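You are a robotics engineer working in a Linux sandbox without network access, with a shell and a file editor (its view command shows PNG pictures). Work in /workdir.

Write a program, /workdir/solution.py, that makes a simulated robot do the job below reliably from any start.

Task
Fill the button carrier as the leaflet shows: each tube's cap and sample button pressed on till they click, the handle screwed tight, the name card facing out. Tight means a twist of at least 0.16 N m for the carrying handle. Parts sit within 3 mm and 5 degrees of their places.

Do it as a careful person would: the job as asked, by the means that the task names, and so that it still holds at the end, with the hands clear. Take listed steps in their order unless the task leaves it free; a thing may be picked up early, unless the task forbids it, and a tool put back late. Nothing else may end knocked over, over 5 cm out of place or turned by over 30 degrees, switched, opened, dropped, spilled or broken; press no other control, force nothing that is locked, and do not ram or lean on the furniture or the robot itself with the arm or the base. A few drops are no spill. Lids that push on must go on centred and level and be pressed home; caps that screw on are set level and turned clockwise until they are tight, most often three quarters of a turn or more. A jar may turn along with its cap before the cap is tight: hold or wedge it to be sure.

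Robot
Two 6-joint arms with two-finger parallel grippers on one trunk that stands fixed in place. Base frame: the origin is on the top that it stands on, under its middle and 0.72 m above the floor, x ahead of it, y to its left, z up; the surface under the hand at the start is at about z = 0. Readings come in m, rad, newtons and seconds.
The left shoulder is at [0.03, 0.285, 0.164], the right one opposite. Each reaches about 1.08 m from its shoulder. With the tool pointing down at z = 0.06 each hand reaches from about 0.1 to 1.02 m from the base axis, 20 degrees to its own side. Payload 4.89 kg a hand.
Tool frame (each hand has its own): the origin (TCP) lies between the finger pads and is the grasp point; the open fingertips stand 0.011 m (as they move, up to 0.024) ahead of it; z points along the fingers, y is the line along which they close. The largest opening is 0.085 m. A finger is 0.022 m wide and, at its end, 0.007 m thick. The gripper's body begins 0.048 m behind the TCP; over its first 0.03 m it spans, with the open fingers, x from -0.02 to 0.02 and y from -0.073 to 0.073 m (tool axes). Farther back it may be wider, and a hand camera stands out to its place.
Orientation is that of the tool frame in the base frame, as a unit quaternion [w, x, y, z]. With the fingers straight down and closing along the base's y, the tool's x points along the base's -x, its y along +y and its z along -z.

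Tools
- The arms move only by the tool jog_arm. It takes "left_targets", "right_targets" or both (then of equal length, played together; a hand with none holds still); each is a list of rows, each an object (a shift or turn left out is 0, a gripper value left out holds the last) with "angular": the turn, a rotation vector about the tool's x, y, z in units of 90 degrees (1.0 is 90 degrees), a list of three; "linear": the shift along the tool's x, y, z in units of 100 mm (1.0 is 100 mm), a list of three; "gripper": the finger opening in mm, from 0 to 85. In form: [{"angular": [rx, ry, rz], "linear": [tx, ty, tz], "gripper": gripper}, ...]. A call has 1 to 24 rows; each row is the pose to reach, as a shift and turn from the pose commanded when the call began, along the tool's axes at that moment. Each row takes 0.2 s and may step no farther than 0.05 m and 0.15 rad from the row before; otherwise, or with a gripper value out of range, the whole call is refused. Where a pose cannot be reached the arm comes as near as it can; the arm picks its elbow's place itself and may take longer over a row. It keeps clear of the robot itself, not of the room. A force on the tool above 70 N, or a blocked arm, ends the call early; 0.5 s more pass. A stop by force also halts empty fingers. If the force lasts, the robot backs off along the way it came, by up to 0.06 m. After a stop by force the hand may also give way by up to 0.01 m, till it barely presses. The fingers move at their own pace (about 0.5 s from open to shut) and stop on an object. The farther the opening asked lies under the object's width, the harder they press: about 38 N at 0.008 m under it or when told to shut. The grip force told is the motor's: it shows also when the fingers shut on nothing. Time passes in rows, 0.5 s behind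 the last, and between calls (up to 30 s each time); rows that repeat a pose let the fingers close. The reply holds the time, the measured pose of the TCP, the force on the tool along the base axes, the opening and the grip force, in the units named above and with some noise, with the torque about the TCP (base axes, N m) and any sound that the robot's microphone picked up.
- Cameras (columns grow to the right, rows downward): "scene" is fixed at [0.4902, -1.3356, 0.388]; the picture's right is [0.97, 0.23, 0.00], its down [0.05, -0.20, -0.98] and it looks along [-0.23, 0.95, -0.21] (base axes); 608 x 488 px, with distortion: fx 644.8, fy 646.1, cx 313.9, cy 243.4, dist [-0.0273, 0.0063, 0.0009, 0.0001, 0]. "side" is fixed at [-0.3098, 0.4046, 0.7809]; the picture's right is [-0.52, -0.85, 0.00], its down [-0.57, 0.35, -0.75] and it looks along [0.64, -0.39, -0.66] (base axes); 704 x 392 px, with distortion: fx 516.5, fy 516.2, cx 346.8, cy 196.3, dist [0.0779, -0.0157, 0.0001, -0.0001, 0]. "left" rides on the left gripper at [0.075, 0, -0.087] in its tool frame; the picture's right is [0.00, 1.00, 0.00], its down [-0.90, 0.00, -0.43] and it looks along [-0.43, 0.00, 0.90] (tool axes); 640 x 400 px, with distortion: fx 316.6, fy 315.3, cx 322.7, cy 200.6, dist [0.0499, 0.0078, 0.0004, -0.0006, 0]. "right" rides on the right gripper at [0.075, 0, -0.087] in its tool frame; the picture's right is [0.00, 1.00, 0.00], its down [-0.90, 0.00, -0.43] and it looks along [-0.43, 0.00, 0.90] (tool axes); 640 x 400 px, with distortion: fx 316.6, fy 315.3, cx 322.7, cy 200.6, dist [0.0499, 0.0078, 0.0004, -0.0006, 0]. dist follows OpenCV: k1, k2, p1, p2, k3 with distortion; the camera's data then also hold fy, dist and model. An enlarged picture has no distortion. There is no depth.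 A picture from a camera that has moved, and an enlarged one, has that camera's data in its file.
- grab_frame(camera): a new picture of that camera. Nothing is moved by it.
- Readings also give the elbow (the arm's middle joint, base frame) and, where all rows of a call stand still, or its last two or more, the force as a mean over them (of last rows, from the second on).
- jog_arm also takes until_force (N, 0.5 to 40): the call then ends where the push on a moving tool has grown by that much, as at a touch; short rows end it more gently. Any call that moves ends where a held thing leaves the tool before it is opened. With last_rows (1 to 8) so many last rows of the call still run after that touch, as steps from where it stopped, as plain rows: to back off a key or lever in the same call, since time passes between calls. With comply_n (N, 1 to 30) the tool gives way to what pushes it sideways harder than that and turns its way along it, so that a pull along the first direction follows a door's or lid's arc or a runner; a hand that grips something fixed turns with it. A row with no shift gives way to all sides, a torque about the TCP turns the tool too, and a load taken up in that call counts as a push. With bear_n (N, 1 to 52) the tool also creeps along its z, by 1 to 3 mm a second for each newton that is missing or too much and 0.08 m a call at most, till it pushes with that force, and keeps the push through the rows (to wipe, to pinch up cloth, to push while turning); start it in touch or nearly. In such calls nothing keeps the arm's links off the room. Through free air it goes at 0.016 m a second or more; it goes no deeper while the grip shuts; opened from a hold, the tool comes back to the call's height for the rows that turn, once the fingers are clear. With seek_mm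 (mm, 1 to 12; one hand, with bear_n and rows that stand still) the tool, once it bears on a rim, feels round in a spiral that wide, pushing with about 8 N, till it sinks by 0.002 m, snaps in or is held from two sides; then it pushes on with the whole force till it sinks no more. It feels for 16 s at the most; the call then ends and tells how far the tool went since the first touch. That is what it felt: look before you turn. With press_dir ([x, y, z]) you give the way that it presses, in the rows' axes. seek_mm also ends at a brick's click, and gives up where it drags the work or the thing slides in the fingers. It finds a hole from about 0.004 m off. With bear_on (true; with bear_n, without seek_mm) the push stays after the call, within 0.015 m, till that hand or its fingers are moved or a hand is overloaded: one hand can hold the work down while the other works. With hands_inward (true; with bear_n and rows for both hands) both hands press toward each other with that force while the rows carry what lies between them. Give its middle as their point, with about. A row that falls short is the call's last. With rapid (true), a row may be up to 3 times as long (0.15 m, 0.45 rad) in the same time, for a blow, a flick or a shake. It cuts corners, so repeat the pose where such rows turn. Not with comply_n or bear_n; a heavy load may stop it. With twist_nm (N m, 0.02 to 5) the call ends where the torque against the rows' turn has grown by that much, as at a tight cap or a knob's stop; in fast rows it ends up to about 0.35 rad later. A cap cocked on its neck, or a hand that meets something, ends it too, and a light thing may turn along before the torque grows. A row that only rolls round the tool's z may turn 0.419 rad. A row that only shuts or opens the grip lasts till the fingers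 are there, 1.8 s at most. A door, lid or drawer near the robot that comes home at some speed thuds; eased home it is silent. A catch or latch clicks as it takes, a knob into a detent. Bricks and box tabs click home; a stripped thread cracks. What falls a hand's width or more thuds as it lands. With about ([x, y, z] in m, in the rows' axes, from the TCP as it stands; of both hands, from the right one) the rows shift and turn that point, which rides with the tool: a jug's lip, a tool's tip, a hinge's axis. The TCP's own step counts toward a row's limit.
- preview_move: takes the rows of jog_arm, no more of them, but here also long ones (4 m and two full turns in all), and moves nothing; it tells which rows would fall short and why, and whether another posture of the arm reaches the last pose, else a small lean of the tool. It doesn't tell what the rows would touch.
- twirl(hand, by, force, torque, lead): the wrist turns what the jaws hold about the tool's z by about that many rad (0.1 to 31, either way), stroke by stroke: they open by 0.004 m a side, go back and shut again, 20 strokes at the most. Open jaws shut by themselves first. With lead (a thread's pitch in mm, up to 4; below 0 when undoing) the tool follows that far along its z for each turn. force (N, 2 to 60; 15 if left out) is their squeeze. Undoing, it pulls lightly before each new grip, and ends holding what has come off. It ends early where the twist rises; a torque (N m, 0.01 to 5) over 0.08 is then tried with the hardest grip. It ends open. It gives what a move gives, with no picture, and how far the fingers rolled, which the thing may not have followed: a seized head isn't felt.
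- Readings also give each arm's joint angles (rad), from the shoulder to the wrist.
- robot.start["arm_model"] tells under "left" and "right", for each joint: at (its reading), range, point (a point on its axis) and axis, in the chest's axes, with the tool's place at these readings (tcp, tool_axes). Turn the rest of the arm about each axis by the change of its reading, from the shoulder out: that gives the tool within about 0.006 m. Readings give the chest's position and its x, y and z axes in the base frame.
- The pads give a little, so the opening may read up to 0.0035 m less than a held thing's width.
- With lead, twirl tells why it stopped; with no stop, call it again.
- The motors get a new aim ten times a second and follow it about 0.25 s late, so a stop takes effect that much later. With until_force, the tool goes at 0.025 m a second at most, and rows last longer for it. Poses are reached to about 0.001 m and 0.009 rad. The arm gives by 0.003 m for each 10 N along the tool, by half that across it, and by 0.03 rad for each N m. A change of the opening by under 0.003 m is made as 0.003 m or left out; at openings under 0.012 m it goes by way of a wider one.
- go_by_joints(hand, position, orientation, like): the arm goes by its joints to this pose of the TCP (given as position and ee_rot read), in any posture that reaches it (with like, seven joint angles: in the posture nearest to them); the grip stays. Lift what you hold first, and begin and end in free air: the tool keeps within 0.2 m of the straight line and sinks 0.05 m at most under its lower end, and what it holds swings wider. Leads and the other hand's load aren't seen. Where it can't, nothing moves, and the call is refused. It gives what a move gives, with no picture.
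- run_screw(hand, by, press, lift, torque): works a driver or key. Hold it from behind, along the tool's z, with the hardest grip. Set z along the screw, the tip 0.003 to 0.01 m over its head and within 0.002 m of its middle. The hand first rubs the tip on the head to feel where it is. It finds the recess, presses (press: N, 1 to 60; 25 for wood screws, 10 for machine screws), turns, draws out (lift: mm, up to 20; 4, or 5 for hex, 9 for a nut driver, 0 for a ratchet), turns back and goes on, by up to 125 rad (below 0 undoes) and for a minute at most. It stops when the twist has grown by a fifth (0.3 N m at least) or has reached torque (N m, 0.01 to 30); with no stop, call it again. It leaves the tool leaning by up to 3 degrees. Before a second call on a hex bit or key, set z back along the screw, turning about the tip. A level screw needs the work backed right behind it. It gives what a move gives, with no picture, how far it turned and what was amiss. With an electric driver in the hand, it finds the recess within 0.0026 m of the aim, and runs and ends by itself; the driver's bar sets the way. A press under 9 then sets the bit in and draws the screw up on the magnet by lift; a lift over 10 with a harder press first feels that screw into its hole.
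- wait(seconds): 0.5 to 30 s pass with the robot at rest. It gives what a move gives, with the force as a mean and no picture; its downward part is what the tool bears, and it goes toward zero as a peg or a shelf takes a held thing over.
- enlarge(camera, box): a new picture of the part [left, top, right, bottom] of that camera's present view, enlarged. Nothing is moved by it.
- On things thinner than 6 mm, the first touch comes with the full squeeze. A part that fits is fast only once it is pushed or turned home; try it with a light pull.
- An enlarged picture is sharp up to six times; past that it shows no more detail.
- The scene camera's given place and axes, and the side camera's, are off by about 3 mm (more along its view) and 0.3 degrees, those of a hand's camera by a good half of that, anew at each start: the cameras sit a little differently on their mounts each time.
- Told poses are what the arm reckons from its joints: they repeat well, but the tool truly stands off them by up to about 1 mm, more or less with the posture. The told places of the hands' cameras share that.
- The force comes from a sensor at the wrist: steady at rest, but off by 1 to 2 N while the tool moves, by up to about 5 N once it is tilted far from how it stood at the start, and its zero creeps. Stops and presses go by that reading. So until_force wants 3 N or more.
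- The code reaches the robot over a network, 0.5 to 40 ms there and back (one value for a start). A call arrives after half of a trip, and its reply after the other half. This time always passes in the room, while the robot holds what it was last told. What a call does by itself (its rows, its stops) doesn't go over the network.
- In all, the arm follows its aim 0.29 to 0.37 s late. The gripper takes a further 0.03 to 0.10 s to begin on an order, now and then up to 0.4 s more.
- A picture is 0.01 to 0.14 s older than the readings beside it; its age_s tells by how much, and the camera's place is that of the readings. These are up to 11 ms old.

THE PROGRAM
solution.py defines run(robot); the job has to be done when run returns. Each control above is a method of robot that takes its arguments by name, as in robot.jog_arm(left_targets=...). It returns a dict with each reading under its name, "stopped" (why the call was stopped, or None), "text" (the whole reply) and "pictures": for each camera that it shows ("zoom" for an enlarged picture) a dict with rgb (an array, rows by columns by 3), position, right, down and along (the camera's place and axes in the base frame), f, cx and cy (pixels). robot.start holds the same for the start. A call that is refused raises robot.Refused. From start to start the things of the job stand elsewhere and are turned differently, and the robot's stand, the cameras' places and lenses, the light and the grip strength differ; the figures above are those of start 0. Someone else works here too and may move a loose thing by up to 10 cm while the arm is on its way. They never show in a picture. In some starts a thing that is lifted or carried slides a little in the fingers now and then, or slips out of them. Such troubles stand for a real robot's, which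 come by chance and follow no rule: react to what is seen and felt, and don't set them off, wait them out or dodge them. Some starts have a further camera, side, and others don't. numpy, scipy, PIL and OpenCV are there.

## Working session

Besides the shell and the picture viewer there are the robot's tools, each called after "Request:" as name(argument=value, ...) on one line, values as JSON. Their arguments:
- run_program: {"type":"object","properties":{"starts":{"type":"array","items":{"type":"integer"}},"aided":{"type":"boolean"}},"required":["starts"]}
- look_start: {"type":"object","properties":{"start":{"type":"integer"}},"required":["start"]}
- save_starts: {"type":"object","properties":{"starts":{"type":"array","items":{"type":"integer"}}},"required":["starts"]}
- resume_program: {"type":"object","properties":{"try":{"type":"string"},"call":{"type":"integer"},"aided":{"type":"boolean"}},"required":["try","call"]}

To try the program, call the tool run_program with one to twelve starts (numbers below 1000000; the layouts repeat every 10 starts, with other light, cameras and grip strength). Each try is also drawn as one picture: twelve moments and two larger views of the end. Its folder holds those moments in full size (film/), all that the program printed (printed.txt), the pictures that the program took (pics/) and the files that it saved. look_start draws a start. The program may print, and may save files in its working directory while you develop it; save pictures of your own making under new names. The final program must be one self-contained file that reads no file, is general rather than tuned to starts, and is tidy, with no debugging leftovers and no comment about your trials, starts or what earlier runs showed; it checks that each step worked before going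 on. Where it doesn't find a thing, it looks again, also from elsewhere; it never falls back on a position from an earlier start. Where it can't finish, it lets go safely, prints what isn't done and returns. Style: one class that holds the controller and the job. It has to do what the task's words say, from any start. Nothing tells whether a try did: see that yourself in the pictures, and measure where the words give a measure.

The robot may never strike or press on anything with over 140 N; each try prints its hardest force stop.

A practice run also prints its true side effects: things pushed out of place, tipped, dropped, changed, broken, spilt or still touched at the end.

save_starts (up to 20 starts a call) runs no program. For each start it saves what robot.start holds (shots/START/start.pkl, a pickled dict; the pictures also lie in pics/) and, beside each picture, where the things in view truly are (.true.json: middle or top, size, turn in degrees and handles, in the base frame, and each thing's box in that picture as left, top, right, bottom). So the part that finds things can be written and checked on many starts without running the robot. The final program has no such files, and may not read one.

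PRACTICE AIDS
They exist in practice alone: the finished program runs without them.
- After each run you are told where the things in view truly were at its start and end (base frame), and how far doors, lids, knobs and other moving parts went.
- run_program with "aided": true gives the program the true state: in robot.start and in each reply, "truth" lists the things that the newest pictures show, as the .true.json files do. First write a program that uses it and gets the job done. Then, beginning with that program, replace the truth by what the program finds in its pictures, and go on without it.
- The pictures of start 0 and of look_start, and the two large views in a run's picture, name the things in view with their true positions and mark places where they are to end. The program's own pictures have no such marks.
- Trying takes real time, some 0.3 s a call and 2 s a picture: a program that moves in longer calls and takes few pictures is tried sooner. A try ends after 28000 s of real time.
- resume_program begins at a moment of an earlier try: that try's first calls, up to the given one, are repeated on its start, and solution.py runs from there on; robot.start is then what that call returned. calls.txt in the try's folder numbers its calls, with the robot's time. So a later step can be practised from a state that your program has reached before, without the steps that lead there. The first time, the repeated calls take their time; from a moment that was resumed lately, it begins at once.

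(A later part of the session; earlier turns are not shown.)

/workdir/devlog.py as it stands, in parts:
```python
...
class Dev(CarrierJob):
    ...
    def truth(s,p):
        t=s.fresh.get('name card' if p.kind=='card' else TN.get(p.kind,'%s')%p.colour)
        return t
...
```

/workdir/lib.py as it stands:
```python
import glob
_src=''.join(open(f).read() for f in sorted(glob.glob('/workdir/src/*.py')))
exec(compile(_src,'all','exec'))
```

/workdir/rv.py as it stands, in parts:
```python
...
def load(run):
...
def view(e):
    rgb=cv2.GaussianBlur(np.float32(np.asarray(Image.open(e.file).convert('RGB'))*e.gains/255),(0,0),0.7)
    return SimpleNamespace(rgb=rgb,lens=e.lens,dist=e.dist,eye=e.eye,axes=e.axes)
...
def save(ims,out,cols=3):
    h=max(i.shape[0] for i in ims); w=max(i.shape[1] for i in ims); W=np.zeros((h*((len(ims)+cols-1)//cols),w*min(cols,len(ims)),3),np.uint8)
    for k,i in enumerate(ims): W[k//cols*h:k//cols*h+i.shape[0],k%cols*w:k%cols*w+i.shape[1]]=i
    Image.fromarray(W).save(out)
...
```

Request:
run_program(starts=[40,41,42,43,44,45,46,47,48,49], aided=true)

```text
start 40: the program ran to its end; ended at 292 s after 170 calls; force stops 0; side effects: none; picture: runs/025_start40/film.png
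truly, at the start (base frame, m): pink button tube middle [0.281, 0.287, 0.053], turned -105.0 degrees; yellow button tube middle [0.33, 0.203, 0.053], turned -105.0 degrees; teal button tube middle [0.263, 0.221, 0.053], turned -105.0 degrees; blue button tube middle [0.366, 0.334, 0.053], turned -105.0 degrees; purple button tube middle [0.299, 0.353, 0.053], turned -105.0 degrees; orange button tube middle [0.348, 0.269, 0.053], turned -105.0 degrees; name card middle [0.099, 0.274, 0.033], turned -98.0 degrees; pink cap middle [0.224, -0.29, 0.01], turned 165.0 degrees; pink sample button middle [0.302, -0.297, 0.018], turned -177.0 degrees; yellow cap middle [0.168, -0.373, 0.01], turned -160.0 degrees; yellow sample button middle [0.307, -0.396, 0.018], turned -177.0 degrees; teal cap middle [0.232, -0.169, 0.01], turned -173.0 degrees; teal sample button middle [0.299, -0.247, 0.018], turned -177.0 degrees; blue cap middle [0.092, -0.276, 0.01], turned 170.0 degrees; blue sample button middle [0.31, -0.446, 0.018], turned -177.0 degrees; purple cap middle [0.238, -0.352, 0.01], turned -180.0 degrees
truly, at the end (base frame, m): pink button tube middle [0.252, 0.043, 0.056], turned -150.0 degrees; yellow button tube middle [0.252, -0.025, 0.056], turned -135.0 degrees; teal button tube middle [0.252, -0.093, 0.056], turned -150.0 degrees; blue button tube middle [0.169, 0.043, 0.056], turned -168.0 degrees; purple button tube middle [0.168, -0.025, 0.056], turned -176.0 degrees; orange button tube middle [0.167, -0.093, 0.056], turned -165.0 degrees; name card middle [0.099, 0.274, 0.033], turned -98.0 degrees; pink cap middle [0.195, 0.014, 0.04], turned -79.0 degrees; pink sample button middle [0.304, -0.296, 0.018], turned -178.0 degrees; yellow cap middle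 [0.168, -0.373, 0.01], turned -160.0 degrees; yellow sample button middle [0.308, -0.396, 0.018], turned -177.0 degrees; teal cap middle [0.232, -0.169, 0.01], turned -173.0 degrees; teal sample button middle [0.301, -0.246, 0.018], turned -177.0 degrees; blue cap middle [0.092, -0.276, 0.01], turned 170.0 degrees; blue sample button middle [0.31, -0.446, 0.018], turned -178.0 degrees; purple cap middle [0.237, -0.352, 0.01], turned -179.0 degrees
[147|81]   hold 0.0285 33.9 moved (1.3 0.3 -0.0) dr 0.01715 [0.6 2.691] [truth-exp (-0.7 1.0 -3.4) tilt 0 yaw -176]
[205|112]     STOP jog_arm stopped in row 4 (left hand): the held thing left the tool; the commanded pose is now the measured one
[205|112]   TROUBLE the pink cap is not in the fingers
[205|112]   search pink cap (224.0 -289.6 19.0)
[208|114]   found (273.3 -345.6 19.0)
[239|126]   hold 0.0355 26.6 moved (0.0 0.0 0.0) dr -0.01406 [0.45 2.334] [truth-exp (-4.5 -2.8 11.6) tilt 157 yaw -74]
[244|129]   lower 6.606 (0.5 -0.2 6.6) (-0.30 0.10 0.90) True
[247|132]   lower 6.606 (-0.0 -0.1 6.6) (-0.40 -0.10 1.10) True
[251|135]   lower 6.305 (0.8 -0.6 6.3) (0.10 0.20 1.10) True
[254|138]   lower 6.405 (-0.1 0.1 6.4) (-0.10 0.20 0.80) True
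[258|141]   lower 6.305 (0.2 -0.3 6.3) (0.10 -0.30 1.00) True
[262|144]   lower 6.105 (0.3 -0.5 6.1) (-0.10 -0.10 1.40) True
[265|147]   lower 6.306 (0.5 -0.1 6.3) (0.10 -0.10 1.40) True
[269|150]   lower 6.306 (0.4 -0.8 6.3) (0.20 0.40 0.90) True
[272|153]   lower 6.305 (0.7 -0.2 6.3) (0.20 -0.20 1.40) True
[275|155]   TROUBLE the pink cap doesn't go in
[276|157]   hold 0.0355 26.5 moved (-2.8 2.3 -0.0) dr 0.02511 [0.5667 2.612] [truth-exp (-5.0 -2.5 11.4) tilt 159 yaw -73]
[286|164]   TROUBLE the pink cap is not in its place
[287|166]   TROUBLE the pink cap is not in its place
[288|168]   TROUBLE the pink cap is not in its place
Stopped: the pink cap is not in its place
Not done: pink cap, purple cap, blue cap, teal cap, yellow cap, orange cap, pink button, purple button, blue button, teal button, yellow button, orange button, handle, card
[292|169] END [pink cap purple cap blue cap teal cap yellow cap orange cap pink button purple button blue button teal button yellow button orange button handle card]

start 41: the program ran to its end; ended at 856 s after 421 calls; force stops 0; side effects: none; picture: runs/025_start41/film.png
truly, at the start (base frame, m): pink button tube middle [0.266, 0.218, 0.053], turned -81.0 degrees; yellow button tube middle [0.346, 0.162, 0.053], turned -81.0 degrees; teal button tube middle [0.277, 0.15, 0.053], turned -81.0 degrees; blue button tube middle [0.324, 0.296, 0.053], turned -81.0 degrees; purple button tube middle [0.255, 0.285, 0.053], turned -81.0 degrees; orange button tube middle [0.335, 0.229, 0.053], turned -81.0 degrees; name card middle [0.04, 0.277, 0.033], turned -75.0 degrees; pink cap middle [0.216, -0.307, 0.01], turned 176.0 degrees; pink sample button middle [0.3, -0.306, 0.018], turned 176.0 degrees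; yellow cap middle [0.075, -0.297, 0.01], turned -160.0 degrees; yellow sample button middle [0.293, -0.406, 0.018], turned 176.0 degrees; teal cap middle [0.219, -0.229, 0.01], turned -179.0 degrees; teal sample button middle [0.303, -0.256, 0.018], turned 176.0 degrees; blue cap middle [0.08, -0.195, 0.01], turned 154.0 degrees; blue sample button middle [0.29, -0.456, 0.018], turned 176.0 degrees; purple cap middle [0.21, -0.413, 0.01], turned 153.0 degrees
truly, at the end (base frame, m): pink button tube middle [0.252, 0.043, 0.056], turned -112.0 degrees; yellow button tube middle [0.252, -0.025, 0.056], turned -111.0 degrees; teal button tube middle [0.252, -0.093, 0.056], turned -110.0 degrees; blue button tube middle [0.168, 0.043, 0.056], turned -141.0 degrees; purple button tube middle [0.168, -0.025, 0.056], turned -140.0 degrees; orange button tube middle [0.168, -0.094, 0.056], turned -126.0 degrees; name card middle [0.127, -0.025, 0.034], turned -90.0 degrees; pink cap middle [0.252, 0.043, 0.101], turned -154.0 degrees; pink sample button middle [0.252, 0.043, 0.111], turned -169.0 degrees; yellow cap middle [0.252, -0.025, 0.101], turned -27.0 degrees; yellow sample button middle [0.252, -0.025, 0.111], turned -169.0 degrees; teal cap middle [0.252, -0.093, 0.101], turned -165.0 degrees; teal sample button middle [0.252, -0.093, 0.111], turned 177.0 degrees; blue cap middle [0.168, 0.043, 0.101], turned 168.0 degrees; blue sample button middle [0.168, 0.043, 0.111], turned -110.0 degrees; purple cap middle [0.168, -0.025, 0.101], turned 153.0 degrees
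[808|397]   twist 0.255
[810|398]   search card (42.0 273.0 58.0)
[814|400]   found (40.5 274.5 58.0)
[819|402]   card (-0.2 2.1 0.0) -1 0 0.8548 [truth-exp (-0.3 0.4 0.0) tilt 0 yaw -75]
[851|419]   card (0.9 0.5 0.0) -1 0.1212 1 [truth-exp (-0.0 0.1 0.0) tilt 0 yaw -90]
[856|420] END []

start 42: the program ran to its end; ended at 726 s after 270 calls; force stops 0; side effects: none; picture: runs/025_start42/film.png
truly, at the start (base frame, m): pink button tube middle [0.331, 0.257, 0.053], turned -64.0 degrees; yellow button tube middle [0.424, 0.227, 0.053], turned -64.0 degrees; teal button tube middle [0.361, 0.196, 0.053], turned -64.0 degrees; blue button tube middle [0.363, 0.349, 0.053], turned -64.0 degrees; purple button tube middle [0.301, 0.318, 0.053], turned -64.0 degrees; orange button tube middle [0.393, 0.288, 0.053], turned -64.0 degrees; name card middle [0.044, 0.242, 0.033], turned -97.0 degrees; pink cap middle [0.221, -0.299, 0.01], turned -175.0 degrees; pink sample button middle [0.33, -0.227, 0.018], turned -176.0 degrees; yellow cap middle [0.07, -0.309, 0.01], turned 158.0 degrees; yellow sample button middle [0.337, -0.326, 0.018], turned -176.0 degrees; teal cap middle [0.094, -0.201, 0.01], turned -143.0 degrees; teal sample button middle [0.326, -0.177, 0.018], turned -176.0 degrees; blue cap middle [0.241, -0.239, 0.01], turned -167.0 degrees; blue sample button middle [0.34, -0.376, 0.018], turned -176.0 degrees; purple cap middle [0.139, -0.303, 0.01], turned 176.0 degrees
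truly, at the end (base frame, m): pink button tube middle [0.252, 0.043, 0.056], turned -109.0 degrees; yellow button tube middle [0.251, -0.025, 0.056], turned -109.0 degrees; teal button tube middle [0.252, -0.093, 0.056], turned -109.0 degrees; blue button tube middle [0.168, 0.043, 0.056], turned -124.0 degrees; purple button tube middle [0.167, -0.025, 0.056], turned -124.0 degrees; orange button tube middle [0.167, -0.093, 0.056], turned -123.0 degrees; name card middle [0.044, 0.242, 0.033], turned -97.0 degrees; pink cap middle [0.252, 0.043, 0.101], turned -160.0 degrees; pink sample button middle [0.33, -0.227, 0.018], turned -176.0 degrees; yellow cap middle [0.07, -0.309, 0.01], turned 158.0 degrees; yellow sample button middle [0.337, -0.326, 0.018], turned -176.0 degrees; teal cap middle [0.094, -0.201, 0.01], turned -143.0 degrees; teal sample button middle [0.326, -0.177, 0.018], turned -176.0 degrees; blue cap middle [0.241, -0.239, 0.01], turned -167.0 degrees; blue sample button middle [0.34, -0.376, 0.018], turned -176.0 degrees; purple cap middle [0.139, -0.303, 0.01], turned 176.0 degrees
[19|11]    yellow cap (336.3 -328.7 19.0) 267
[234|129]   spot None [0.9333 6.001] None
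[234|129]   search yellow cap (336.3 -328.7 19.0)
[287|137]   found (334.8 -322.7 19.0)
[330|141]   spot None [0.9333 6.001] None
[330|141]   search yellow cap (334.8 -322.7 19.0)
[357|157]   found (331.2 -326.7 19.0)
[374|161]   spot None [0.2 3.947] None
[374|161]   search yellow cap (331.2 -326.7 19.0)
[450|169]   found (339.7 -316.8 19.0)
[494|174]   spot None [0.2 3.947] None
[494|174]   search yellow cap (339.7 -316.8 19.0)
[510|183]   found (333.2 -321.6 19.0)
[547|186]   spot None [0.45 2.915] None
[547|186]   search yellow cap (333.2 -321.6 19.0)
[557|192]   found (337.5 -324.6 19.0)
[557|192]   TROUBLE the yellow cap can't be made out
[557|192]   search yellow cap (337.5 -324.6 19.0)
[609|212]   TROUBLE the yellow cap is not to be seen
[609|212]   search yellow cap (337.5 -324.6 19.0)
[640|231]   TROUBLE the yellow cap is not to be seen
[640|231]   search yellow cap (337.5 -324.6 19.0)
[690|249]   TROUBLE the yellow cap is not to be seen
[690|249]   search yellow cap (337.5 -324.6 19.0)
[721|268]   TROUBLE the yellow cap is not to be seen
Stopped: the yellow cap is not to be seen
Not done: purple cap, blue cap, teal cap, yellow cap, orange cap, pink button, purple button, blue button, teal button, yellow button, orange button, handle, card
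[726|269] END [purple cap blue cap teal cap yellow cap orange cap pink button purple button blue button teal button yellow button orange button handle card]

start 43: the program ran to its end; ended at 168 s after 106 calls; force stops 0; side effects: none; picture: runs/025_start43/film.png
truly, at the start (base frame, m): pink button tube middle [0.294, 0.259, 0.053], turned -108.0 degrees; yellow button tube middle [0.339, 0.172, 0.053], turned -108.0 degrees; teal button tube middle [0.273, 0.194, 0.053], turned -108.0 degrees; blue button tube middle [0.381, 0.302, 0.053], turned -108.0 degrees; purple button tube middle [0.315, 0.323, 0.053], turned -108.0 degrees; orange button tube middle [0.36, 0.237, 0.053], turned -108.0 degrees; name card middle [0.168, 0.355, 0.033], turned -97.0 degrees; pink cap middle [0.228, -0.3, 0.01], turned 153.0 degrees; pink sample button middle [0.314, -0.329, 0.018], turned -177.0 degrees; yellow cap middle [0.164, -0.369, 0.01], turned 153.0 degrees; yellow sample button middle [0.32, -0.428, 0.018], turned -177.0 degrees; teal cap middle [0.218, -0.175, 0.01], turned -177.0 degrees; teal sample button middle [0.311, -0.279, 0.018], turned -177.0 degrees; blue cap middle [0.05, -0.219, 0.01], turned -177.0 degrees; blue sample button middle [0.322, -0.478, 0.018], turned -177.0 degrees; purple cap middle [0.225, -0.391, 0.01], turned -177.0 degrees
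truly, at the end (base frame, m): pink button tube middle [0.309, 0.251, 0.066], turned -103.0 degrees; yellow button tube middle [0.339, 0.172, 0.053], turned -108.0 degrees; teal button tube middle [0.273, 0.194, 0.053], turned -108.0 degrees; blue button tube middle [0.381, 0.302, 0.053], turned -108.0 degrees; purple button tube middle [0.315, 0.323, 0.053], turned -108.0 degrees; orange button tube middle [0.36, 0.237, 0.053], turned -108.0 degrees; name card middle [0.168, 0.354, 0.033], turned -97.0 degrees; pink cap middle [0.228, -0.3, 0.01], turned 153.0 degrees; pink sample button middle [0.314, -0.329, 0.018], turned -177.0 degrees; yellow cap middle [0.164, -0.369, 0.01], turned 153.0 degrees; yellow sample button middle [0.32, -0.428, 0.018], turned -177.0 degrees; teal cap middle [0.218, -0.175, 0.01], turned -177.0 degrees; teal sample button middle [0.311, -0.279, 0.018], turned -177.0 degrees; blue cap middle [0.05, -0.219, 0.01], turned -177.0 degrees; blue sample button middle [0.322, -0.478, 0.018], turned -177.0 degrees; purple cap middle [0.225, -0.391, 0.01], turned -177.0 degrees
[38|21]     STOP jog_arm stopped in row 5 (left hand): the held thing left the tool; the commanded pose is now the measured one
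[38|21]   TROUBLE the pink tube is not in the fingers
[38|21]   search pink tube (294.2 258.6 100.0)
[40|23]   found (307.3 250.1 100.0)
[44|26]   spot None [0.5 1.524] None
[44|26]   search pink tube (307.3 250.1 100.0)
[53|29]   found (307.7 251.2 100.0)
[56|31]   spot None [0.3167 1.523] None
[56|31]   search pink tube (307.7 251.2 100.0)
[58|33]   found (307.1 251.8 100.0)
[61|35]   spot None [0.3167 1.523] None
[61|35]   search pink tube (307.1 251.8 100.0)
[92|53]   TROUBLE the pink tube is not to be seen
[92|53]   search pink tube (307.1 251.8 100.0)
[118|70]   TROUBLE the pink tube is not to be seen
[118|70]   search pink tube (307.1 251.8 100.0)
[141|87]   TROUBLE the pink tube is not to be seen
[141|87]   search pink tube (307.1 251.8 100.0)
[165|104]   TROUBLE the pink tube is not to be seen
Stopped: the pink tube is not to be seen
Not done: pink tube, purple tube, blue tube, teal tube, yellow tube, orange tube, pink cap, purple cap, blue cap, teal cap, yellow cap, orange cap, pink button, purple button, blue button, teal button, yellow button, orange button, handle, card
[168|105] END [pink tube purple tube blue tube teal tube yellow tube orange tube pink cap purple cap blue cap teal cap yellow cap orange cap pink button purple button blu

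start 44: the program ran to its end; ended at 624 s after 293 calls; force stops 0; side effects: none; picture: runs/025_start44/film.png
truly, at the start (base frame, m): pink button tube middle [0.31, 0.264, 0.053], turned -101.0 degrees; yellow button tube middle [0.366, 0.184, 0.053], turned -101.0 degrees; teal button tube middle [0.297, 0.197, 0.053], turned -101.0 degrees; blue button tube middle [0.392, 0.317, 0.053], turned -101.0 degrees; purple button tube middle [0.323, 0.331, 0.053], turned -101.0 degrees; orange button tube middle [0.379, 0.25, 0.053], turned -101.0 degrees; name card middle [-0.025, 0.281, 0.033], turned -93.0 degrees; pink cap middle [0.167, -0.208, 0.01], turned -175.0 degrees; pink sample button middle [0.263, -0.166, 0.018], turned 175.0 degrees; yellow cap middle [0.055, -0.281, 0.01], turned 166.0 degrees; yellow sample button middle [0.255, -0.266, 0.018], turned 175.0 degrees; teal cap middle [0.162, -0.099, 0.01], turned 170.0 degrees; teal sample button middle [0.267, -0.116, 0.018], turned 175.0 degrees; blue cap middle [0.067, -0.205, 0.01], turned -179.0 degrees; blue sample button middle [0.251, -0.316, 0.018], turned 175.0 degrees; purple cap middle [0.141, -0.301, 0.01], turned -158.0 degrees
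truly, at the end (base frame, m): pink button tube middle [0.202, 0.143, 0.056], turned -132.0 degrees; yellow button tube middle [0.202, 0.075, 0.056], turned -129.0 degrees; teal button tube middle [0.202, 0.008, 0.056], turned -125.0 degrees; blue button tube middle [0.118, 0.143, 0.056], turned -165.0 degrees; purple button tube middle [0.118, 0.074, 0.056], turned -176.0 degrees; orange button tube middle [0.118, 0.007, 0.056], turned -161.0 degrees; name card middle [-0.025, 0.281, 0.033], turned -93.0 degrees; pink cap middle [0.202, 0.143, 0.101], turned -144.0 degrees; pink sample button middle [0.263, -0.166, 0.018], turned 175.0 degrees; yellow cap middle [0.055, -0.281, 0.01], turned 166.0 degrees; yellow sample button middle [0.255, -0.266, 0.018], turned 175.0 degrees; teal cap middle [0.162, -0.099, 0.01], turned 170.0 degrees; teal sample button middle [0.267, -0.116, 0.018], turned 175.0 degrees; blue cap middle [0.067, -0.205, 0.01], turned -179.0 degrees; blue sample button middle [0.251, -0.316, 0.018], turned 175.0 degrees; purple cap middle [0.141, -0.301, 0.01], turned -158.0 degrees
[20|11]    yellow cap (254.5 -266.6 19.0) 200
[20|11]    card (-24.0 259.5 58.0) 21.52
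[37|20]   hold 0.0285 17.9 moved (2.4 0.3 -0.0) dr -0.5147 [0.8083 2.277] [truth-exp (0.5 0.0 -2.5) tilt 0 yaw -131]
[219|125]   spot None [0.95 5.241] None
[219|125]   search yellow cap (254.5 -266.6 19.0)
[241|137]   found (253.2 -268.9 19.0)
[263|142]   spot None [0.2333 2.782] None
[263|142]   search yellow cap (253.2 -268.9 19.0)
[316|162]   TROUBLE the yellow cap is not to be seen
[316|162]   search yellow cap (253.2 -268.9 19.0)
[355|180]   found (252.7 -269.4 19.0)
[366|184]   spot None [0.2667 3.635] None
[366|184]   search yellow cap (252.7 -269.4 19.0)
[461|210]   found (250.5 -266.0 19.0)
[471|214]   spot None [0.2667 3.635] None
[471|214]   search yellow cap (250.5 -266.0 19.0)
[530|236]   TROUBLE the yellow cap is not to be seen
[530|236]   search yellow cap (250.5 -266.0 19.0)
[551|253]   TROUBLE the yellow cap is not to be seen
[551|253]   search yellow cap (250.5 -266.0 19.0)
[581|271]   TROUBLE the yellow cap is not to be seen
[581|271]   search yellow cap (250.5 -266.0 19.0)
[624|292]   TROUBLE the yellow cap is not to be seen
Stopped: the yellow cap is not to be seen
Not done: purple cap, blue cap, teal cap, yellow cap, orange cap, pink button, purple button, blue button, teal button, yellow button, orange button, handle, card
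[624|292] END [purple cap blue cap teal cap yellow cap orange cap pink button purple button blue button teal button yellow button orange button handle card]

start 45: the program ran to its end; ended at 684 s after 346 calls; force stops 0; side effects: none; picture: runs/025_start45/film.png
truly, at the start (base frame, m): pink button tube middle [0.276, 0.249, 0.053], turned -58.0 degrees; yellow button tube middle [0.371, 0.229, 0.053], turned -58.0 degrees; teal button tube middle [0.312, 0.192, 0.053], turned -58.0 degrees; blue button tube middle [0.299, 0.344, 0.053], turned -58.0 degrees; purple button tube middle [0.24, 0.307, 0.053], turned -58.0 degrees; orange button tube middle [0.335, 0.286, 0.053], turned -58.0 degrees; name card middle [0.096, 0.234, 0.033], turned -128.0 degrees; pink cap middle [0.213, -0.302, 0.01], turned 178.0 degrees; pink sample button middle [0.309, -0.35, 0.018], turned 175.0 degrees; yellow cap middle [0.024, -0.301, 0.01], turned -175.0 degrees; yellow sample button middle [0.301, -0.45, 0.018], turned 175.0 degrees; teal cap middle [0.332, -0.115, 0.01], turned 162.0 degrees; teal sample button middle [0.313, -0.3, 0.018], turned 175.0 degrees; blue cap middle [0.079, -0.315, 0.01], turned 175.0 degrees; blue sample button middle [0.296, -0.5, 0.018], turned 175.0 degrees; purple cap middle [0.15, -0.322, 0.01], turned -179.0 degrees
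truly, at the end (base frame, m): pink button tube middle [0.252, 0.043, 0.056], turned -88.0 degrees; yellow button tube middle [0.252, -0.025, 0.056], turned -102.0 degrees; teal button tube middle [0.252, -0.093, 0.056], turned -81.0 degrees; blue button tube middle [0.168, 0.043, 0.056], turned -133.0 degrees; purple button tube middle [0.168, -0.025, 0.056], turned -78.0 degrees; orange button tube middle [0.168, -0.093, 0.056], turned -72.0 degrees; name card middle [0.096, 0.234, 0.033], turned -128.0 degrees; pink cap middle [0.252, 0.043, 0.101], turned -151.0 degrees; pink sample button middle [0.152, -0.596, -0.011], turned -87.0 degrees; yellow cap middle [0.252, -0.025, 0.101], turned -55.0 degrees; yellow sample button middle [0.301, -0.45, 0.018], turned 175.0 degrees; teal cap middle [0.252, -0.093, 0.101], turned 162.0 degrees; teal sample button middle [0.313, -0.3, 0.018], turned 175.0 degrees; blue cap middle [0.168, 0.043, 0.101], turned -33.0 degrees; blue sample button middle [0.296, -0.5, 0.018], turned 175.0 degrees; purple cap middle [0.168, -0.025, 0.101], turned -165.0 degrees
[82|48]     STOP jog_arm stopped in row 8 (left hand): the held thing left the tool; the commanded pose is now the measured one
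[82|48]   TROUBLE the teal tube is not in the fingers
[82|48]   search teal tube (312.6 191.6 100.0)
[90|51]   found (311.6 191.2 100.0)
[177|95]   hold 0.0285 21.8 moved (2.3 1.2 -0.0) dr -0.2356 [0.8833 3.124] [truth-exp (0.8 -1.0 -1.7) tilt 0 yaw -77]
[499|269]     heard thud
[499|269]     STOP jog_arm stopped in row 9 (left hand): the held thing left the tool; the commanded pose is now the measured one
[499|269]   TROUBLE the pink button is not in the fingers
[499|269]   search pink button (309.1 -350.2 24.0)
[555|288]   TROUBLE the pink button is not to be seen
[555|288]   search pink button (309.1 -350.2 24.0)
[592|307]   TROUBLE the pink button is not to be seen
[592|307]   search pink button (309.1 -350.2 24.0)
[627|326]   TROUBLE the pink button is not to be seen
[627|326]   search pink button (309.1 -350.2 24.0)
[684|345]   TROUBLE the pink button is not to be seen
Stopped: the pink button is not to be seen
Not done: pink button, purple button, blue button, teal button, yellow button, orange button, handle, card
[684|345] END [pink button purple button blue button teal button yellow button orange button handle card]

start 46: the program ran to its end; ended at 384 s after 177 calls; force stops 0; side effects: none; picture: runs/025_start46/film.png
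truly, at the start (base frame, m): pink button tube middle [0.28, 0.255, 0.053], turned -95.0 degrees; yellow button tube middle [0.345, 0.181, 0.053], turned -95.0 degrees; teal button tube middle [0.275, 0.187, 0.053], turned -95.0 degrees; blue button tube middle [0.355, 0.317, 0.053], turned -95.0 degrees; purple button tube middle [0.286, 0.323, 0.053], turned -95.0 degrees; orange button tube middle [0.35, 0.249, 0.053], turned -95.0 degrees; name card middle [0.049, 0.228, 0.033], turned -92.0 degrees; pink cap middle [0.255, -0.298, 0.01], turned -180.0 degrees; pink sample button middle [0.335, -0.321, 0.018], turned 179.0 degrees; yellow cap middle [0.064, -0.309, 0.01], turned 152.0 degrees; yellow sample button middle [0.333, -0.421, 0.018], turned 179.0 degrees; teal cap middle [0.1, -0.244, 0.01], turned -177.0 degrees; teal sample button middle [0.335, -0.271, 0.018], turned 179.0 degrees; blue cap middle [0.198, -0.302, 0.01], turned 176.0 degrees; blue sample button middle [0.332, -0.471, 0.018], turned 179.0 degrees; purple cap middle [0.257, -0.405, 0.01], turned -160.0 degrees
truly, at the end (base frame, m): pink button tube middle [0.252, 0.043, 0.056], turned -125.0 degrees; yellow button tube middle [0.252, -0.024, 0.056], turned -124.0 degrees; teal button tube middle [0.251, -0.093, 0.056], turned -125.0 degrees; blue button tube middle [0.168, 0.043, 0.056], turned -155.0 degrees; purple button tube middle [0.168, -0.026, 0.056], turned -169.0 degrees; orange button tube middle [0.323, 0.216, 0.032], turned -149.0 degrees; name card middle [0.049, 0.228, 0.033], turned -92.0 degrees; pink cap middle [0.255, -0.298, 0.01], turned -180.0 degrees; pink sample button middle [0.335, -0.321, 0.018], turned 179.0 degrees; yellow cap middle [0.064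, -0.309, 0.01], turned 152.0 degrees; yellow sample button middle [0.333, -0.421, 0.018], turned 179.0 degrees; teal cap middle [0.1, -0.244, 0.01], turned -177.0 degrees; teal sample button middle [0.335, -0.271, 0.018], turned 179.0 degrees; blue cap middle [0.198, -0.302, 0.01], turned 176.0 degrees; blue sample button middle [0.332, -0.471, 0.018], turned 179.0 degrees; purple cap middle [0.257, -0.405, 0.01], turned -160.0 degrees
[175|94]     STOP jog_arm stopped in row 9 (left hand): the held thing left the tool; the commanded pose is now the measured one
[175|94]   TROUBLE the orange tube is not in the fingers
[175|94]   search orange tube (350.2 249.6 100.0)
[212|113]   TROUBLE the orange tube is not to be seen
[212|113]   search orange tube (350.2 249.6 100.0)
[281|136]   TROUBLE the orange tube is not to be seen
[281|136]   search orange tube (350.2 249.6 100.0)
[345|157]   TROUBLE the orange tube is not to be seen
[345|157]   search orange tube (350.2 249.6 100.0)
[379|175]   TROUBLE the orange tube is not to be seen
Stopped: the orange tube is not to be seen
Not done: orange tube, pink cap, purple cap, blue cap, teal cap, yellow cap, orange cap, pink button, purple button, blue button, teal button, yellow button, orange button, handle, card
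[384|176] END [orange tube pink cap purple cap blue cap teal cap yellow cap orange cap pink button purple button blue button teal button yellow button orange button handl

start 47: the program ran to its end; ended at 322 s after 174 calls; force stops 0; side effects: tubes orange on the floor; picture: runs/025_start47/film.png
truly, at the start (base frame, m): pink button tube middle [0.313, 0.254, 0.053], turned -95.0 degrees; yellow button tube middle [0.377, 0.181, 0.053], turned -95.0 degrees; teal button tube middle [0.308, 0.187, 0.053], turned -95.0 degrees; blue button tube middle [0.388, 0.317, 0.053], turned -95.0 degrees; purple button tube middle [0.318, 0.322, 0.053], turned -95.0 degrees; orange button tube middle [0.383, 0.249, 0.053], turned -95.0 degrees; name card middle [0.222, 0.389, 0.033], turned -97.0 degrees; pink cap middle [0.23, -0.274, 0.01], turned -178.0 degrees; pink sample button middle [0.298, -0.269, 0.018], turned 177.0 degrees; yellow cap middle [0.171, -0.359, 0.01], turned 161.0 degrees; yellow sample button middle [0.292, -0.369, 0.018], turned 177.0 degrees; teal cap middle [0.217, -0.165, 0.01], turned -175.0 degrees; teal sample button middle [0.301, -0.219, 0.018], turned 177.0 degrees; blue cap middle [0.074, -0.25, 0.01], turned -179.0 degrees; blue sample button middle [0.29, -0.419, 0.018], turned 177.0 degrees; purple cap middle [0.233, -0.33, 0.01], turned 180.0 degrees
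truly, at the end (base frame, m): pink button tube middle [0.252, 0.093, 0.056], turned -125.0 degrees; yellow button tube middle [0.252, 0.025, 0.056], turned -124.0 degrees; teal button tube middle [0.252, -0.042, 0.056], turned -125.0 degrees; blue button tube middle [0.168, 0.092, 0.056], turned -155.0 degrees; purple button tube middle [0.168, 0.025, 0.056], turned -150.0 degrees; orange button tube middle [0.218, 0.597, -0.705], turned 144.0 degrees; name card middle [0.222, 0.389, 0.033], turned -97.0 degrees; pink cap middle [0.23, -0.274, 0.01], turned -178.0 degrees; pink sample button middle [0.298, -0.269, 0.018], turned 177.0 degrees; yellow cap middle [0.171, -0.359, 0.01], turned 161.0 degrees; yellow sample button middle [0.292, -0.369, 0.018], turned 177.0 degrees; teal cap middle [0.217, -0.165, 0.01], turned -175.0 degrees; teal sample button middle [0.301, -0.219, 0.018], turned 177.0 degrees; blue cap middle [0.074, -0.25, 0.01], turned -179.0 degrees; blue sample button middle [0.29, -0.419, 0.018], turned 177.0 degrees; purple cap middle [0.233, -0.33, 0.01], turned 180.0 degrees
[157|91]     STOP jog_arm stopped in row 6 (left hand): the held thing left the tool; the commanded pose is now the measured one
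[157|91]   TROUBLE the orange tube is not in the fingers
[157|91]   search orange tube (383.5 249.3 100.0)
[162|92]     heard thud, thud, thud
[192|111]   TROUBLE the orange tube is not to be seen
[192|111]   search orange tube (383.5 249.3 100.0)
[215|128]   TROUBLE the orange tube is not to be seen
[215|128]   search orange tube (383.5 249.3 100.0)
[272|151]   TROUBLE the orange tube is not to be seen
[272|151]   search orange tube (383.5 249.3 100.0)
[314|171]   TROUBLE the orange tube is not to be seen
Stopped: the orange tube is not to be seen
Not done: orange tube, pink cap, purple cap, blue cap, teal cap, yellow cap, orange cap, pink button, purple button, blue button, teal button, yellow button, orange button, handle, card
[322|173] END [orange tube pink cap purple cap blue cap teal cap yellow cap orange cap pink button purple button blue button teal button yellow button orange button handl

start 48: the program ran to its end; ended at 582 s after 256 calls; force stops 0; side effects: none; picture: runs/025_start48/film.png
truly, at the start (base frame, m): pink button tube middle [0.257, 0.397, 0.053], turned -111.0 degrees; yellow button tube middle [0.299, 0.309, 0.053], turned -111.0 degrees; teal button tube middle [0.233, 0.334, 0.053], turned -111.0 degrees; blue button tube middle [0.346, 0.437, 0.053], turned -111.0 degrees; purple button tube middle [0.281, 0.461, 0.053], turned -111.0 degrees; orange button tube middle [0.323, 0.373, 0.053], turned -111.0 degrees; name card middle [-0.051, 0.285, 0.033], turned -63.0 degrees; pink cap middle [0.194, -0.211, 0.01], turned 171.0 degrees; pink sample button middle [0.262, -0.222, 0.018], turned 177.0 degrees; yellow cap middle [0.015, -0.306, 0.01], turned 162.0 degrees; yellow sample button middle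 [0.257, -0.322, 0.018], turned 177.0 degrees; teal cap middle [0.192, -0.134, 0.01], turned -174.0 degrees; teal sample button middle [0.264, -0.173, 0.018], turned 177.0 degrees; blue cap middle [0.111, -0.199, 0.01], turned -150.0 degrees; blue sample button middle [0.255, -0.372, 0.018], turned 177.0 degrees; purple cap middle [0.163, -0.299, 0.01], turned 170.0 degrees
truly, at the end (base frame, m): pink button tube middle [0.202, 0.143, 0.056], turned -111.0 degrees; yellow button tube middle [0.202, 0.075, 0.056], turned -111.0 degrees; teal button tube middle [0.203, 0.007, 0.056], turned -126.0 degrees; blue button tube middle [0.118, 0.143, 0.056], turned 175.0 degrees; purple button tube middle [0.117, 0.075, 0.056], turned 145.0 degrees; orange button tube middle [0.118, 0.007, 0.056], turned 159.0 degrees; name card middle [-0.051, 0.285, 0.033], turned -63.0 degrees; pink cap middle [0.202, 0.143, 0.101], turned -158.0 degrees; pink sample button middle [0.262, -0.222, 0.018], turned 177.0 degrees; yellow cap middle [0.015, -0.306, 0.01], turned 162.0 degrees; yellow sample button middle [0.257, -0.322, 0.018], turned 177.0 degrees; teal cap middle [0.192, -0.134, 0.01], turned -174.0 degrees; teal sample button middle [0.264, -0.173, 0.018], turned 177.0 degrees; blue cap middle [0.111, -0.199, 0.01], turned -150.0 degrees; blue sample button middle [0.255, -0.372, 0.018], turned 177.0 degrees; purple cap middle [0.163, -0.299, 0.01], turned 170.0 degrees
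[21|11]    yellow cap (255.8 -326.3 19.0) 241.6
[261|135]   spot None [0.85 5.956] None
[261|135]   search yellow cap (255.8 -326.3 19.0)
[302|142]   found (256.6 -314.7 19.0)
[319|143]     SHORT right (-72.4 -158.0 -337.6) (-0.97 -0.55 2.04 1.08 1.43 -2.83) (1.16 0.67 0.76 1.47 1.65 -1.98)
[355|149]   spot None [0.85 5.956] None
[355|149]   search yellow cap (256.6 -314.7 19.0)
[359|151]   found (256.1 -323.2 19.0)
[363|153]   spot None [0.85 5.956] None
[363|153]   search yellow cap (256.1 -323.2 19.0)
[367|155]   found (255.5 -323.2 19.0)
[370|157]   spot None [0.85 5.956] None
[370|157]   search yellow cap (255.5 -323.2 19.0)
[374|159]   found (256.6 -323.3 19.0)
[378|161]   spot None [0.85 5.956] None
[378|161]   search yellow cap (256.6 -323.3 19.0)
[445|180]   TROUBLE the yellow cap is not to be seen
[445|180]   search yellow cap (256.6 -323.3 19.0)
[491|199]   TROUBLE the yellow cap is not to be seen
[491|199]   search yellow cap (256.6 -323.3 19.0)
[522|218]   TROUBLE the yellow cap is not to be seen
[522|218]   search yellow cap (256.6 -323.3 19.0)
[555|237]   TROUBLE the yellow cap is not to be seen
[555|237]   search yellow cap (256.6 -323.3 19.0)
[582|255]   TROUBLE the yellow cap is not to be seen
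Stopped: the yellow cap is not to be seen
Not done: purple cap, blue cap, teal cap, yellow cap, orange cap, pink button, purple button, blue button, teal button, yellow button, orange button, handle, card
[582|255] END [purple cap blue cap teal cap yellow cap orange cap pink button purple button blue button teal button yellow button orange button handle card]

start 49: the program ran to its end; ended at 901 s after 418 calls; force stops 0; side effects: none; picture: runs/025_start49/film.png
truly, at the start (base frame, m): pink button tube middle [0.298, 0.303, 0.053], turned -124.0 degrees; yellow button tube middle [0.318, 0.207, 0.053], turned -124.0 degrees; teal button tube middle [0.26, 0.246, 0.053], turned -124.0 degrees; blue button tube middle [0.394, 0.321, 0.053], turned -124.0 degrees; purple button tube middle [0.336, 0.359, 0.053], turned -124.0 degrees; orange button tube middle [0.356, 0.264, 0.053], turned -124.0 degrees; name card middle [-0.011, 0.275, 0.033], turned -54.0 degrees; pink cap middle [0.227, -0.322, 0.01], turned -179.0 degrees; pink sample button middle [0.304, -0.321, 0.018], turned -176.0 degrees; yellow cap middle [0.164, -0.373, 0.01], turned 145.0 degrees; yellow sample button middle [0.312, -0.421, 0.018], turned -176.0 degrees; teal cap middle [0.333, -0.132, 0.01], turned -150.0 degrees; teal sample button middle [0.3, -0.272, 0.018], turned -176.0 degrees; blue cap middle [0.211, -0.189, 0.01], turned -173.0 degrees; blue sample button middle [0.315, -0.471, 0.018], turned -176.0 degrees; purple cap middle [0.234, -0.38, 0.01], turned 180.0 degrees
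truly, at the end (base frame, m): pink button tube middle [0.251, 0.042, 0.056], turned -169.0 degrees; yellow button tube middle [0.252, -0.026, 0.056], turned -153.0 degrees; teal button tube middle [0.251, -0.093, 0.056], turned -169.0 degrees; blue button tube middle [0.168, 0.043, 0.056], turned 176.0 degrees; purple button tube middle [0.168, -0.025, 0.056], turned 161.0 degrees; orange button tube middle [0.168, -0.093, 0.056], turned 176.0 degrees; name card middle [0.127, -0.025, 0.034], turned -90.0 degrees; pink cap middle [0.251, 0.042, 0.101], turned -164.0 degrees; pink sample button middle [0.251, 0.042, 0.111], turned -160.0 degrees; yellow cap middle [0.252, -0.026, 0.101], turned 85.0 degrees; yellow sample button middle [0.252, -0.026, 0.111], turned -160.0 degrees; teal cap middle [0.251, -0.093, 0.101], turned -150.0 degrees; teal sample button middle [0.251, -0.093, 0.111], turned -175.0 degrees; blue cap middle [0.168, 0.043, 0.101], turned -159.0 degrees; blue sample button middle [0.168, 0.043, 0.111], turned -70.0 degrees; purple cap middle [0.168, -0.025, 0.101], turned -165.0 degrees
[840|391]   twist 0.275
[843|392]   search card (-10.5 271.5 58.0)
[846|394]   found (-12.0 274.5 58.0)
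[863|399]   card (-0.6 -0.3 0.0) -1 0 0.7742 [truth-exp (1.6 0.8 -0.0) tilt 0 yaw -54]
[896|416]   card (0.1 -0.4 0.0) -1 0.09953 1 [truth-exp (1.0 0.5 0.0) tilt 0 yaw -90]
[901|417] END []
```

```bash
cd /workdir && for s in 40 43 45 46 47; do echo "== $s"; grep -n -B7 -A1 "held thing left" runs/025_start$s/log.txt | cut -c1-170; done
```

```text
== 40
76-[190|102]     fingers 45 45.5 0
77-[192|104]   seated (-0.5 0.3 0.0) [0.7833 4.074] [truth-exp (-0.8 -0.3 0.5) tilt 0 yaw -165]
78-[192|104] FIT pink cap
79-[192|104]   plan left cost 0.4792 tilt 0 (0.0 0.0 6.9) 0.2
80-[193|105]     fingers 53 53.5 0
81-[196|107]   spot (1.2 0.5 0.0) [1 5.657] [truth-exp (0.0 -0.4 0.3) tilt 0 yaw 165]
82-[201|110]     fingers 30 35.5 33.3
83:[205|112]     STOP jog_arm stopped in row 4 (left hand): the held thing left the tool; the commanded pose is now the measured one
84-[205|112]   TROUBLE the pink cap is not in the fingers
== 43
21-[24|13]    handle (152.4 239.4 148.0) None
22-[24|13]    card (166.5 352.5 58.0) 2.915
23-[24|13] FIT pink tube
24-[24|13]   plan left cost 0.4567 tilt 0 (0.0 0.0 -8.3) 0.2
25-[26|14]     fingers 45 45.2 0.1
26-[29|16]   spot (0.8 0.5 0.0) [0.875 3.632] [truth-exp (-0.2 0.4 0.5) tilt 0 yaw -108]
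27-[34|19]     fingers 22 28.8 29.4
28:[38|21]     STOP jog_arm stopped in row 5 (left hand): the held thing left the tool; the commanded pose is now the measured one
29-[38|21]   TROUBLE the pink tube is not in the fingers
== 45
39-[68|39]   lower -0.2007 (-0.1 -0.7 -0.2) (0.80 -0.50 0.80) True
40-[70|40]     fingers 45 45.6 0.2
41-[72|42]   seated (0.0 -0.5 0.0) [0.9083 4.404] [truth-exp (-0.4 0.7 0.5) tilt 0 yaw -103]
42-[72|42] FIT teal tube
43-[72|42]   plan left cost 0.4562 tilt 0 (0.0 0.0 -8.3) 0.2
44-[75|44]   spot (0.4 -1.3 -0.0) [0.8333 3.758] [truth-exp (-0.6 0.4 0.5) tilt 0 yaw -58]
45-[80|47]     fingers 22 28.9 21.7
46:[82|48]     STOP jog_arm stopped in row 8 (left hand): the held thing left the tool; the commanded pose is now the measured one
47-[82|48]   TROUBLE the teal tube is not in the fingers
--
158-[472|257]     heard snap
159-[474|258] FIT pink button
160-[474|258]   plan left cost 0.6088 tilt 0 (0.0 0.0 19.0) 0.2
161-[475|259]     fingers 39 38.8 0.1
162-[490|264]   spot (-0.6 -1.3 0.0) [0.875 2.425] [truth-exp (-0.1 0.2 0.3) tilt 0 yaw 175]
163-[494|267]     fingers 16 22.4 21.8
164-[499|269]     heard thud
165:[499|269]     STOP jog_arm stopped in row 9 (left hand): the held thing left the tool; the commanded pose is now the measured one
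166-[499|269]   TROUBLE the pink button is not in the fingers
== 46
66-[148|82]   lower 0.2997 (0.2 -0.5 0.3) (1.10 -0.10 2.10) True
67-[149|83]     fingers 45 45 0.1
68-[151|85]   seated (0.6 -0.4 0.0) [0.8583 3.766] [truth-exp (-0.3 -0.8 0.5) tilt 0 yaw -169]
69-[151|85] FIT orange tube
70-[151|85]   plan left cost 0.5423 tilt 0 (0.0 0.0 -8.3) 0.2
71-[164|89]   spot (0.9 0.0 0.0) [0.8667 4.563] [truth-exp (-0.2 -0.6 0.5) tilt 0 yaw -95]
72-[170|92]     fingers 22 28.5 17.1
73:[175|94]     STOP jog_arm stopped in row 9 (left hand): the held thing left the tool; the commanded pose is now the measured one
74-[175|94]   TROUBLE the orange tube is not in the fingers
== 47
66-[141|81]   lower 0.0002264 (-0.3 0.0 0.0) (-600.0 -500.0 400.0) True
67-[142|82]     fingers 45 45.6 0
68-[144|84]   seated (0.2 0.3 0.0) [0.8833 4.277] [truth-exp (-1.0 0.1 0.5) tilt 0 yaw -150]
69-[144|84] FIT orange tube
70-[144|84]   plan left cost 0.4208 tilt 0 (0.0 0.0 -8.3) 0.2
71-[148|86]   spot (1.3 -0.2 0.0) [0.8917 4.091] [truth-exp (-0.5 -0.3 0.5) tilt 0 yaw -95]
72-[153|89]     fingers 22 28.8 29.7
73:[157|91]     STOP jog_arm stopped in row 6 (left hand): the held thing left the tool; the commanded pose is now the measured one
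74-[157|91]   TROUBLE the orange tube is not in the fingers
```

```bash
cd /workdir && head -c 1500 runs/025_start46/calls.txt; echo; echo ...; sed -n 90,96p runs/025_start46/calls.txt | cut -c1-400; grep -h "  hold" runs/025_start4*/log.txt | awk '{print}' | wc -l
```

```text
1 1.5 s jog_arm
2 4.0 s jog_arm
3 4.0 s grab_frame
4 7.3 s jog_arm
5 7.3 s grab_frame
6 11.6 s jog_arm
7 11.6 s grab_frame
8 16.8 s jog_arm
9 16.8 s enlarge
10 20.1 s jog_arm
11 20.1 s grab_frame
12 22.4 s jog_arm
13 22.4 s grab_frame
14 24.3 s jog_arm
15 27.0 s jog_arm
16 27.0 s enlarge
17 28.1 s jog_arm
18 31.0 s jog_arm
19 32.9 s jog_arm
20 35.2 s jog_arm
21 39.6 s jog_arm
22 39.6 s enlarge
23 39.7 s grab_frame
24 41.5 s jog_arm
25 44.6 s jog_arm
26 45.9 s jog_arm
27 48.0 s jog_arm
28 48.0 s enlarge
29 50.5 s jog_arm
30 50.5 s enlarge
31 51.6 s jog_arm
32 54.5 s jog_arm
33 56.4 s jog_arm
34 58.7 s jog_arm
35 62.2 s jog_arm
36 62.2 s enlarge
37 62.2 s grab_frame
38 64.2 s jog_arm
39 67.4 s jog_arm
40 68.7 s jog_arm
41 70.5 s jog_arm
42 70.5 s enlarge
43 73.7 s jog_arm
44 73.7 s enlarge
45 74.8 s jog_arm
46 77.6 s jog_arm
47 79.5 s jog_arm
48 81.8 s jog_arm
49 86.5 s jog_arm
50 86.5 s enlarge
51 86.5 s grab_frame
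52 88.3 s jog_arm
53 91.6 s jog_arm
54 92.8 s jog_arm
55 94.9 s jog_arm
56 94.9 s enlarge
57 100.3 s jog_arm
58 100.3 s enlarge
59 101.4 s jog_arm
60 104.3 s jog_arm
61 106.2 s jog_arm
62 108.4 s jog_arm
63 114.5 s jog_arm
64 115.5 s jog_arm
65 115.6 s enlarge
66 115.6 s grab_frame
67 117.5 s jog_arm
68 120.7 s jog_arm
69 121.9 s jog_arm
70 124.0 s jog_arm
71 124.0 s enlarge
72 128.4 s jog_arm
73 128.4 s enlarge
74 129.5 s jog_arm
75 132.4 s jog_arm
76 134.3 s jog_arm
77 136.6 s jog_arm
78 142.3 s jog_arm
79 142.3 s enlarge
80 142.4 s grab_frame
81 144.3 s jog_arm
8
...
90 165.7 s jog_arm
91 168.5 s jog_arm
92 170.4 s jog_arm
93 172.7 s jog_arm
94 175.4 s jog_arm
95 178.0 s jog_arm
96 178.0 s grab_frame
91
```

```bash
cd /workdir && cat > t28.py <<'E'
from rv import *
import sys
ims=[]
for s,n in ((40,112),(43,21),(45,48),(45,269),(46,94),(47,91)):
    S=load(f'025_start{s}'); E=[e for e in S if e.n>n][:1]
    for e in E:
        t=[x for k,x in e.truth.items() if k.split()[0]==e.now.split()[0] and e.now.split()[1]==k.split()[-1]]
        print(s,e.n,e.why,e.now,t and {k:t[0][k] for k in('centre','tilt','yaw')})
        ims.append(np.uint8(np.clip(view(e).rgb,0,1)*255))
save(ims,'v/a.png',2)
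E
python3 t28.py
```

```text
40 114 views_of pink cap {'centre': [0.273, -0.343, 0.021], 'tilt': 156, 'yaw': -90.0}
43 23 views_of pink tube {'centre': [0.309, 0.251, 0.066], 'tilt': 0, 'yaw': -103.0}
45 51 views_of teal tube {'centre': [0.312, 0.192, 0.053], 'tilt': 0, 'yaw': -51.0}
45 272 views_of pink button {'centre': [0.317, -0.22, -0.011], 'tilt': 0, 'yaw': -88.0}
46 96 views_of orange tube {'centre': [0.323, 0.216, 0.032], 'tilt': 90, 'yaw': -149.0}
47 94 views_of orange tube {'centre': [0.218, 0.597, -0.705], 'tilt': 90, 'yaw': 144.0}
```

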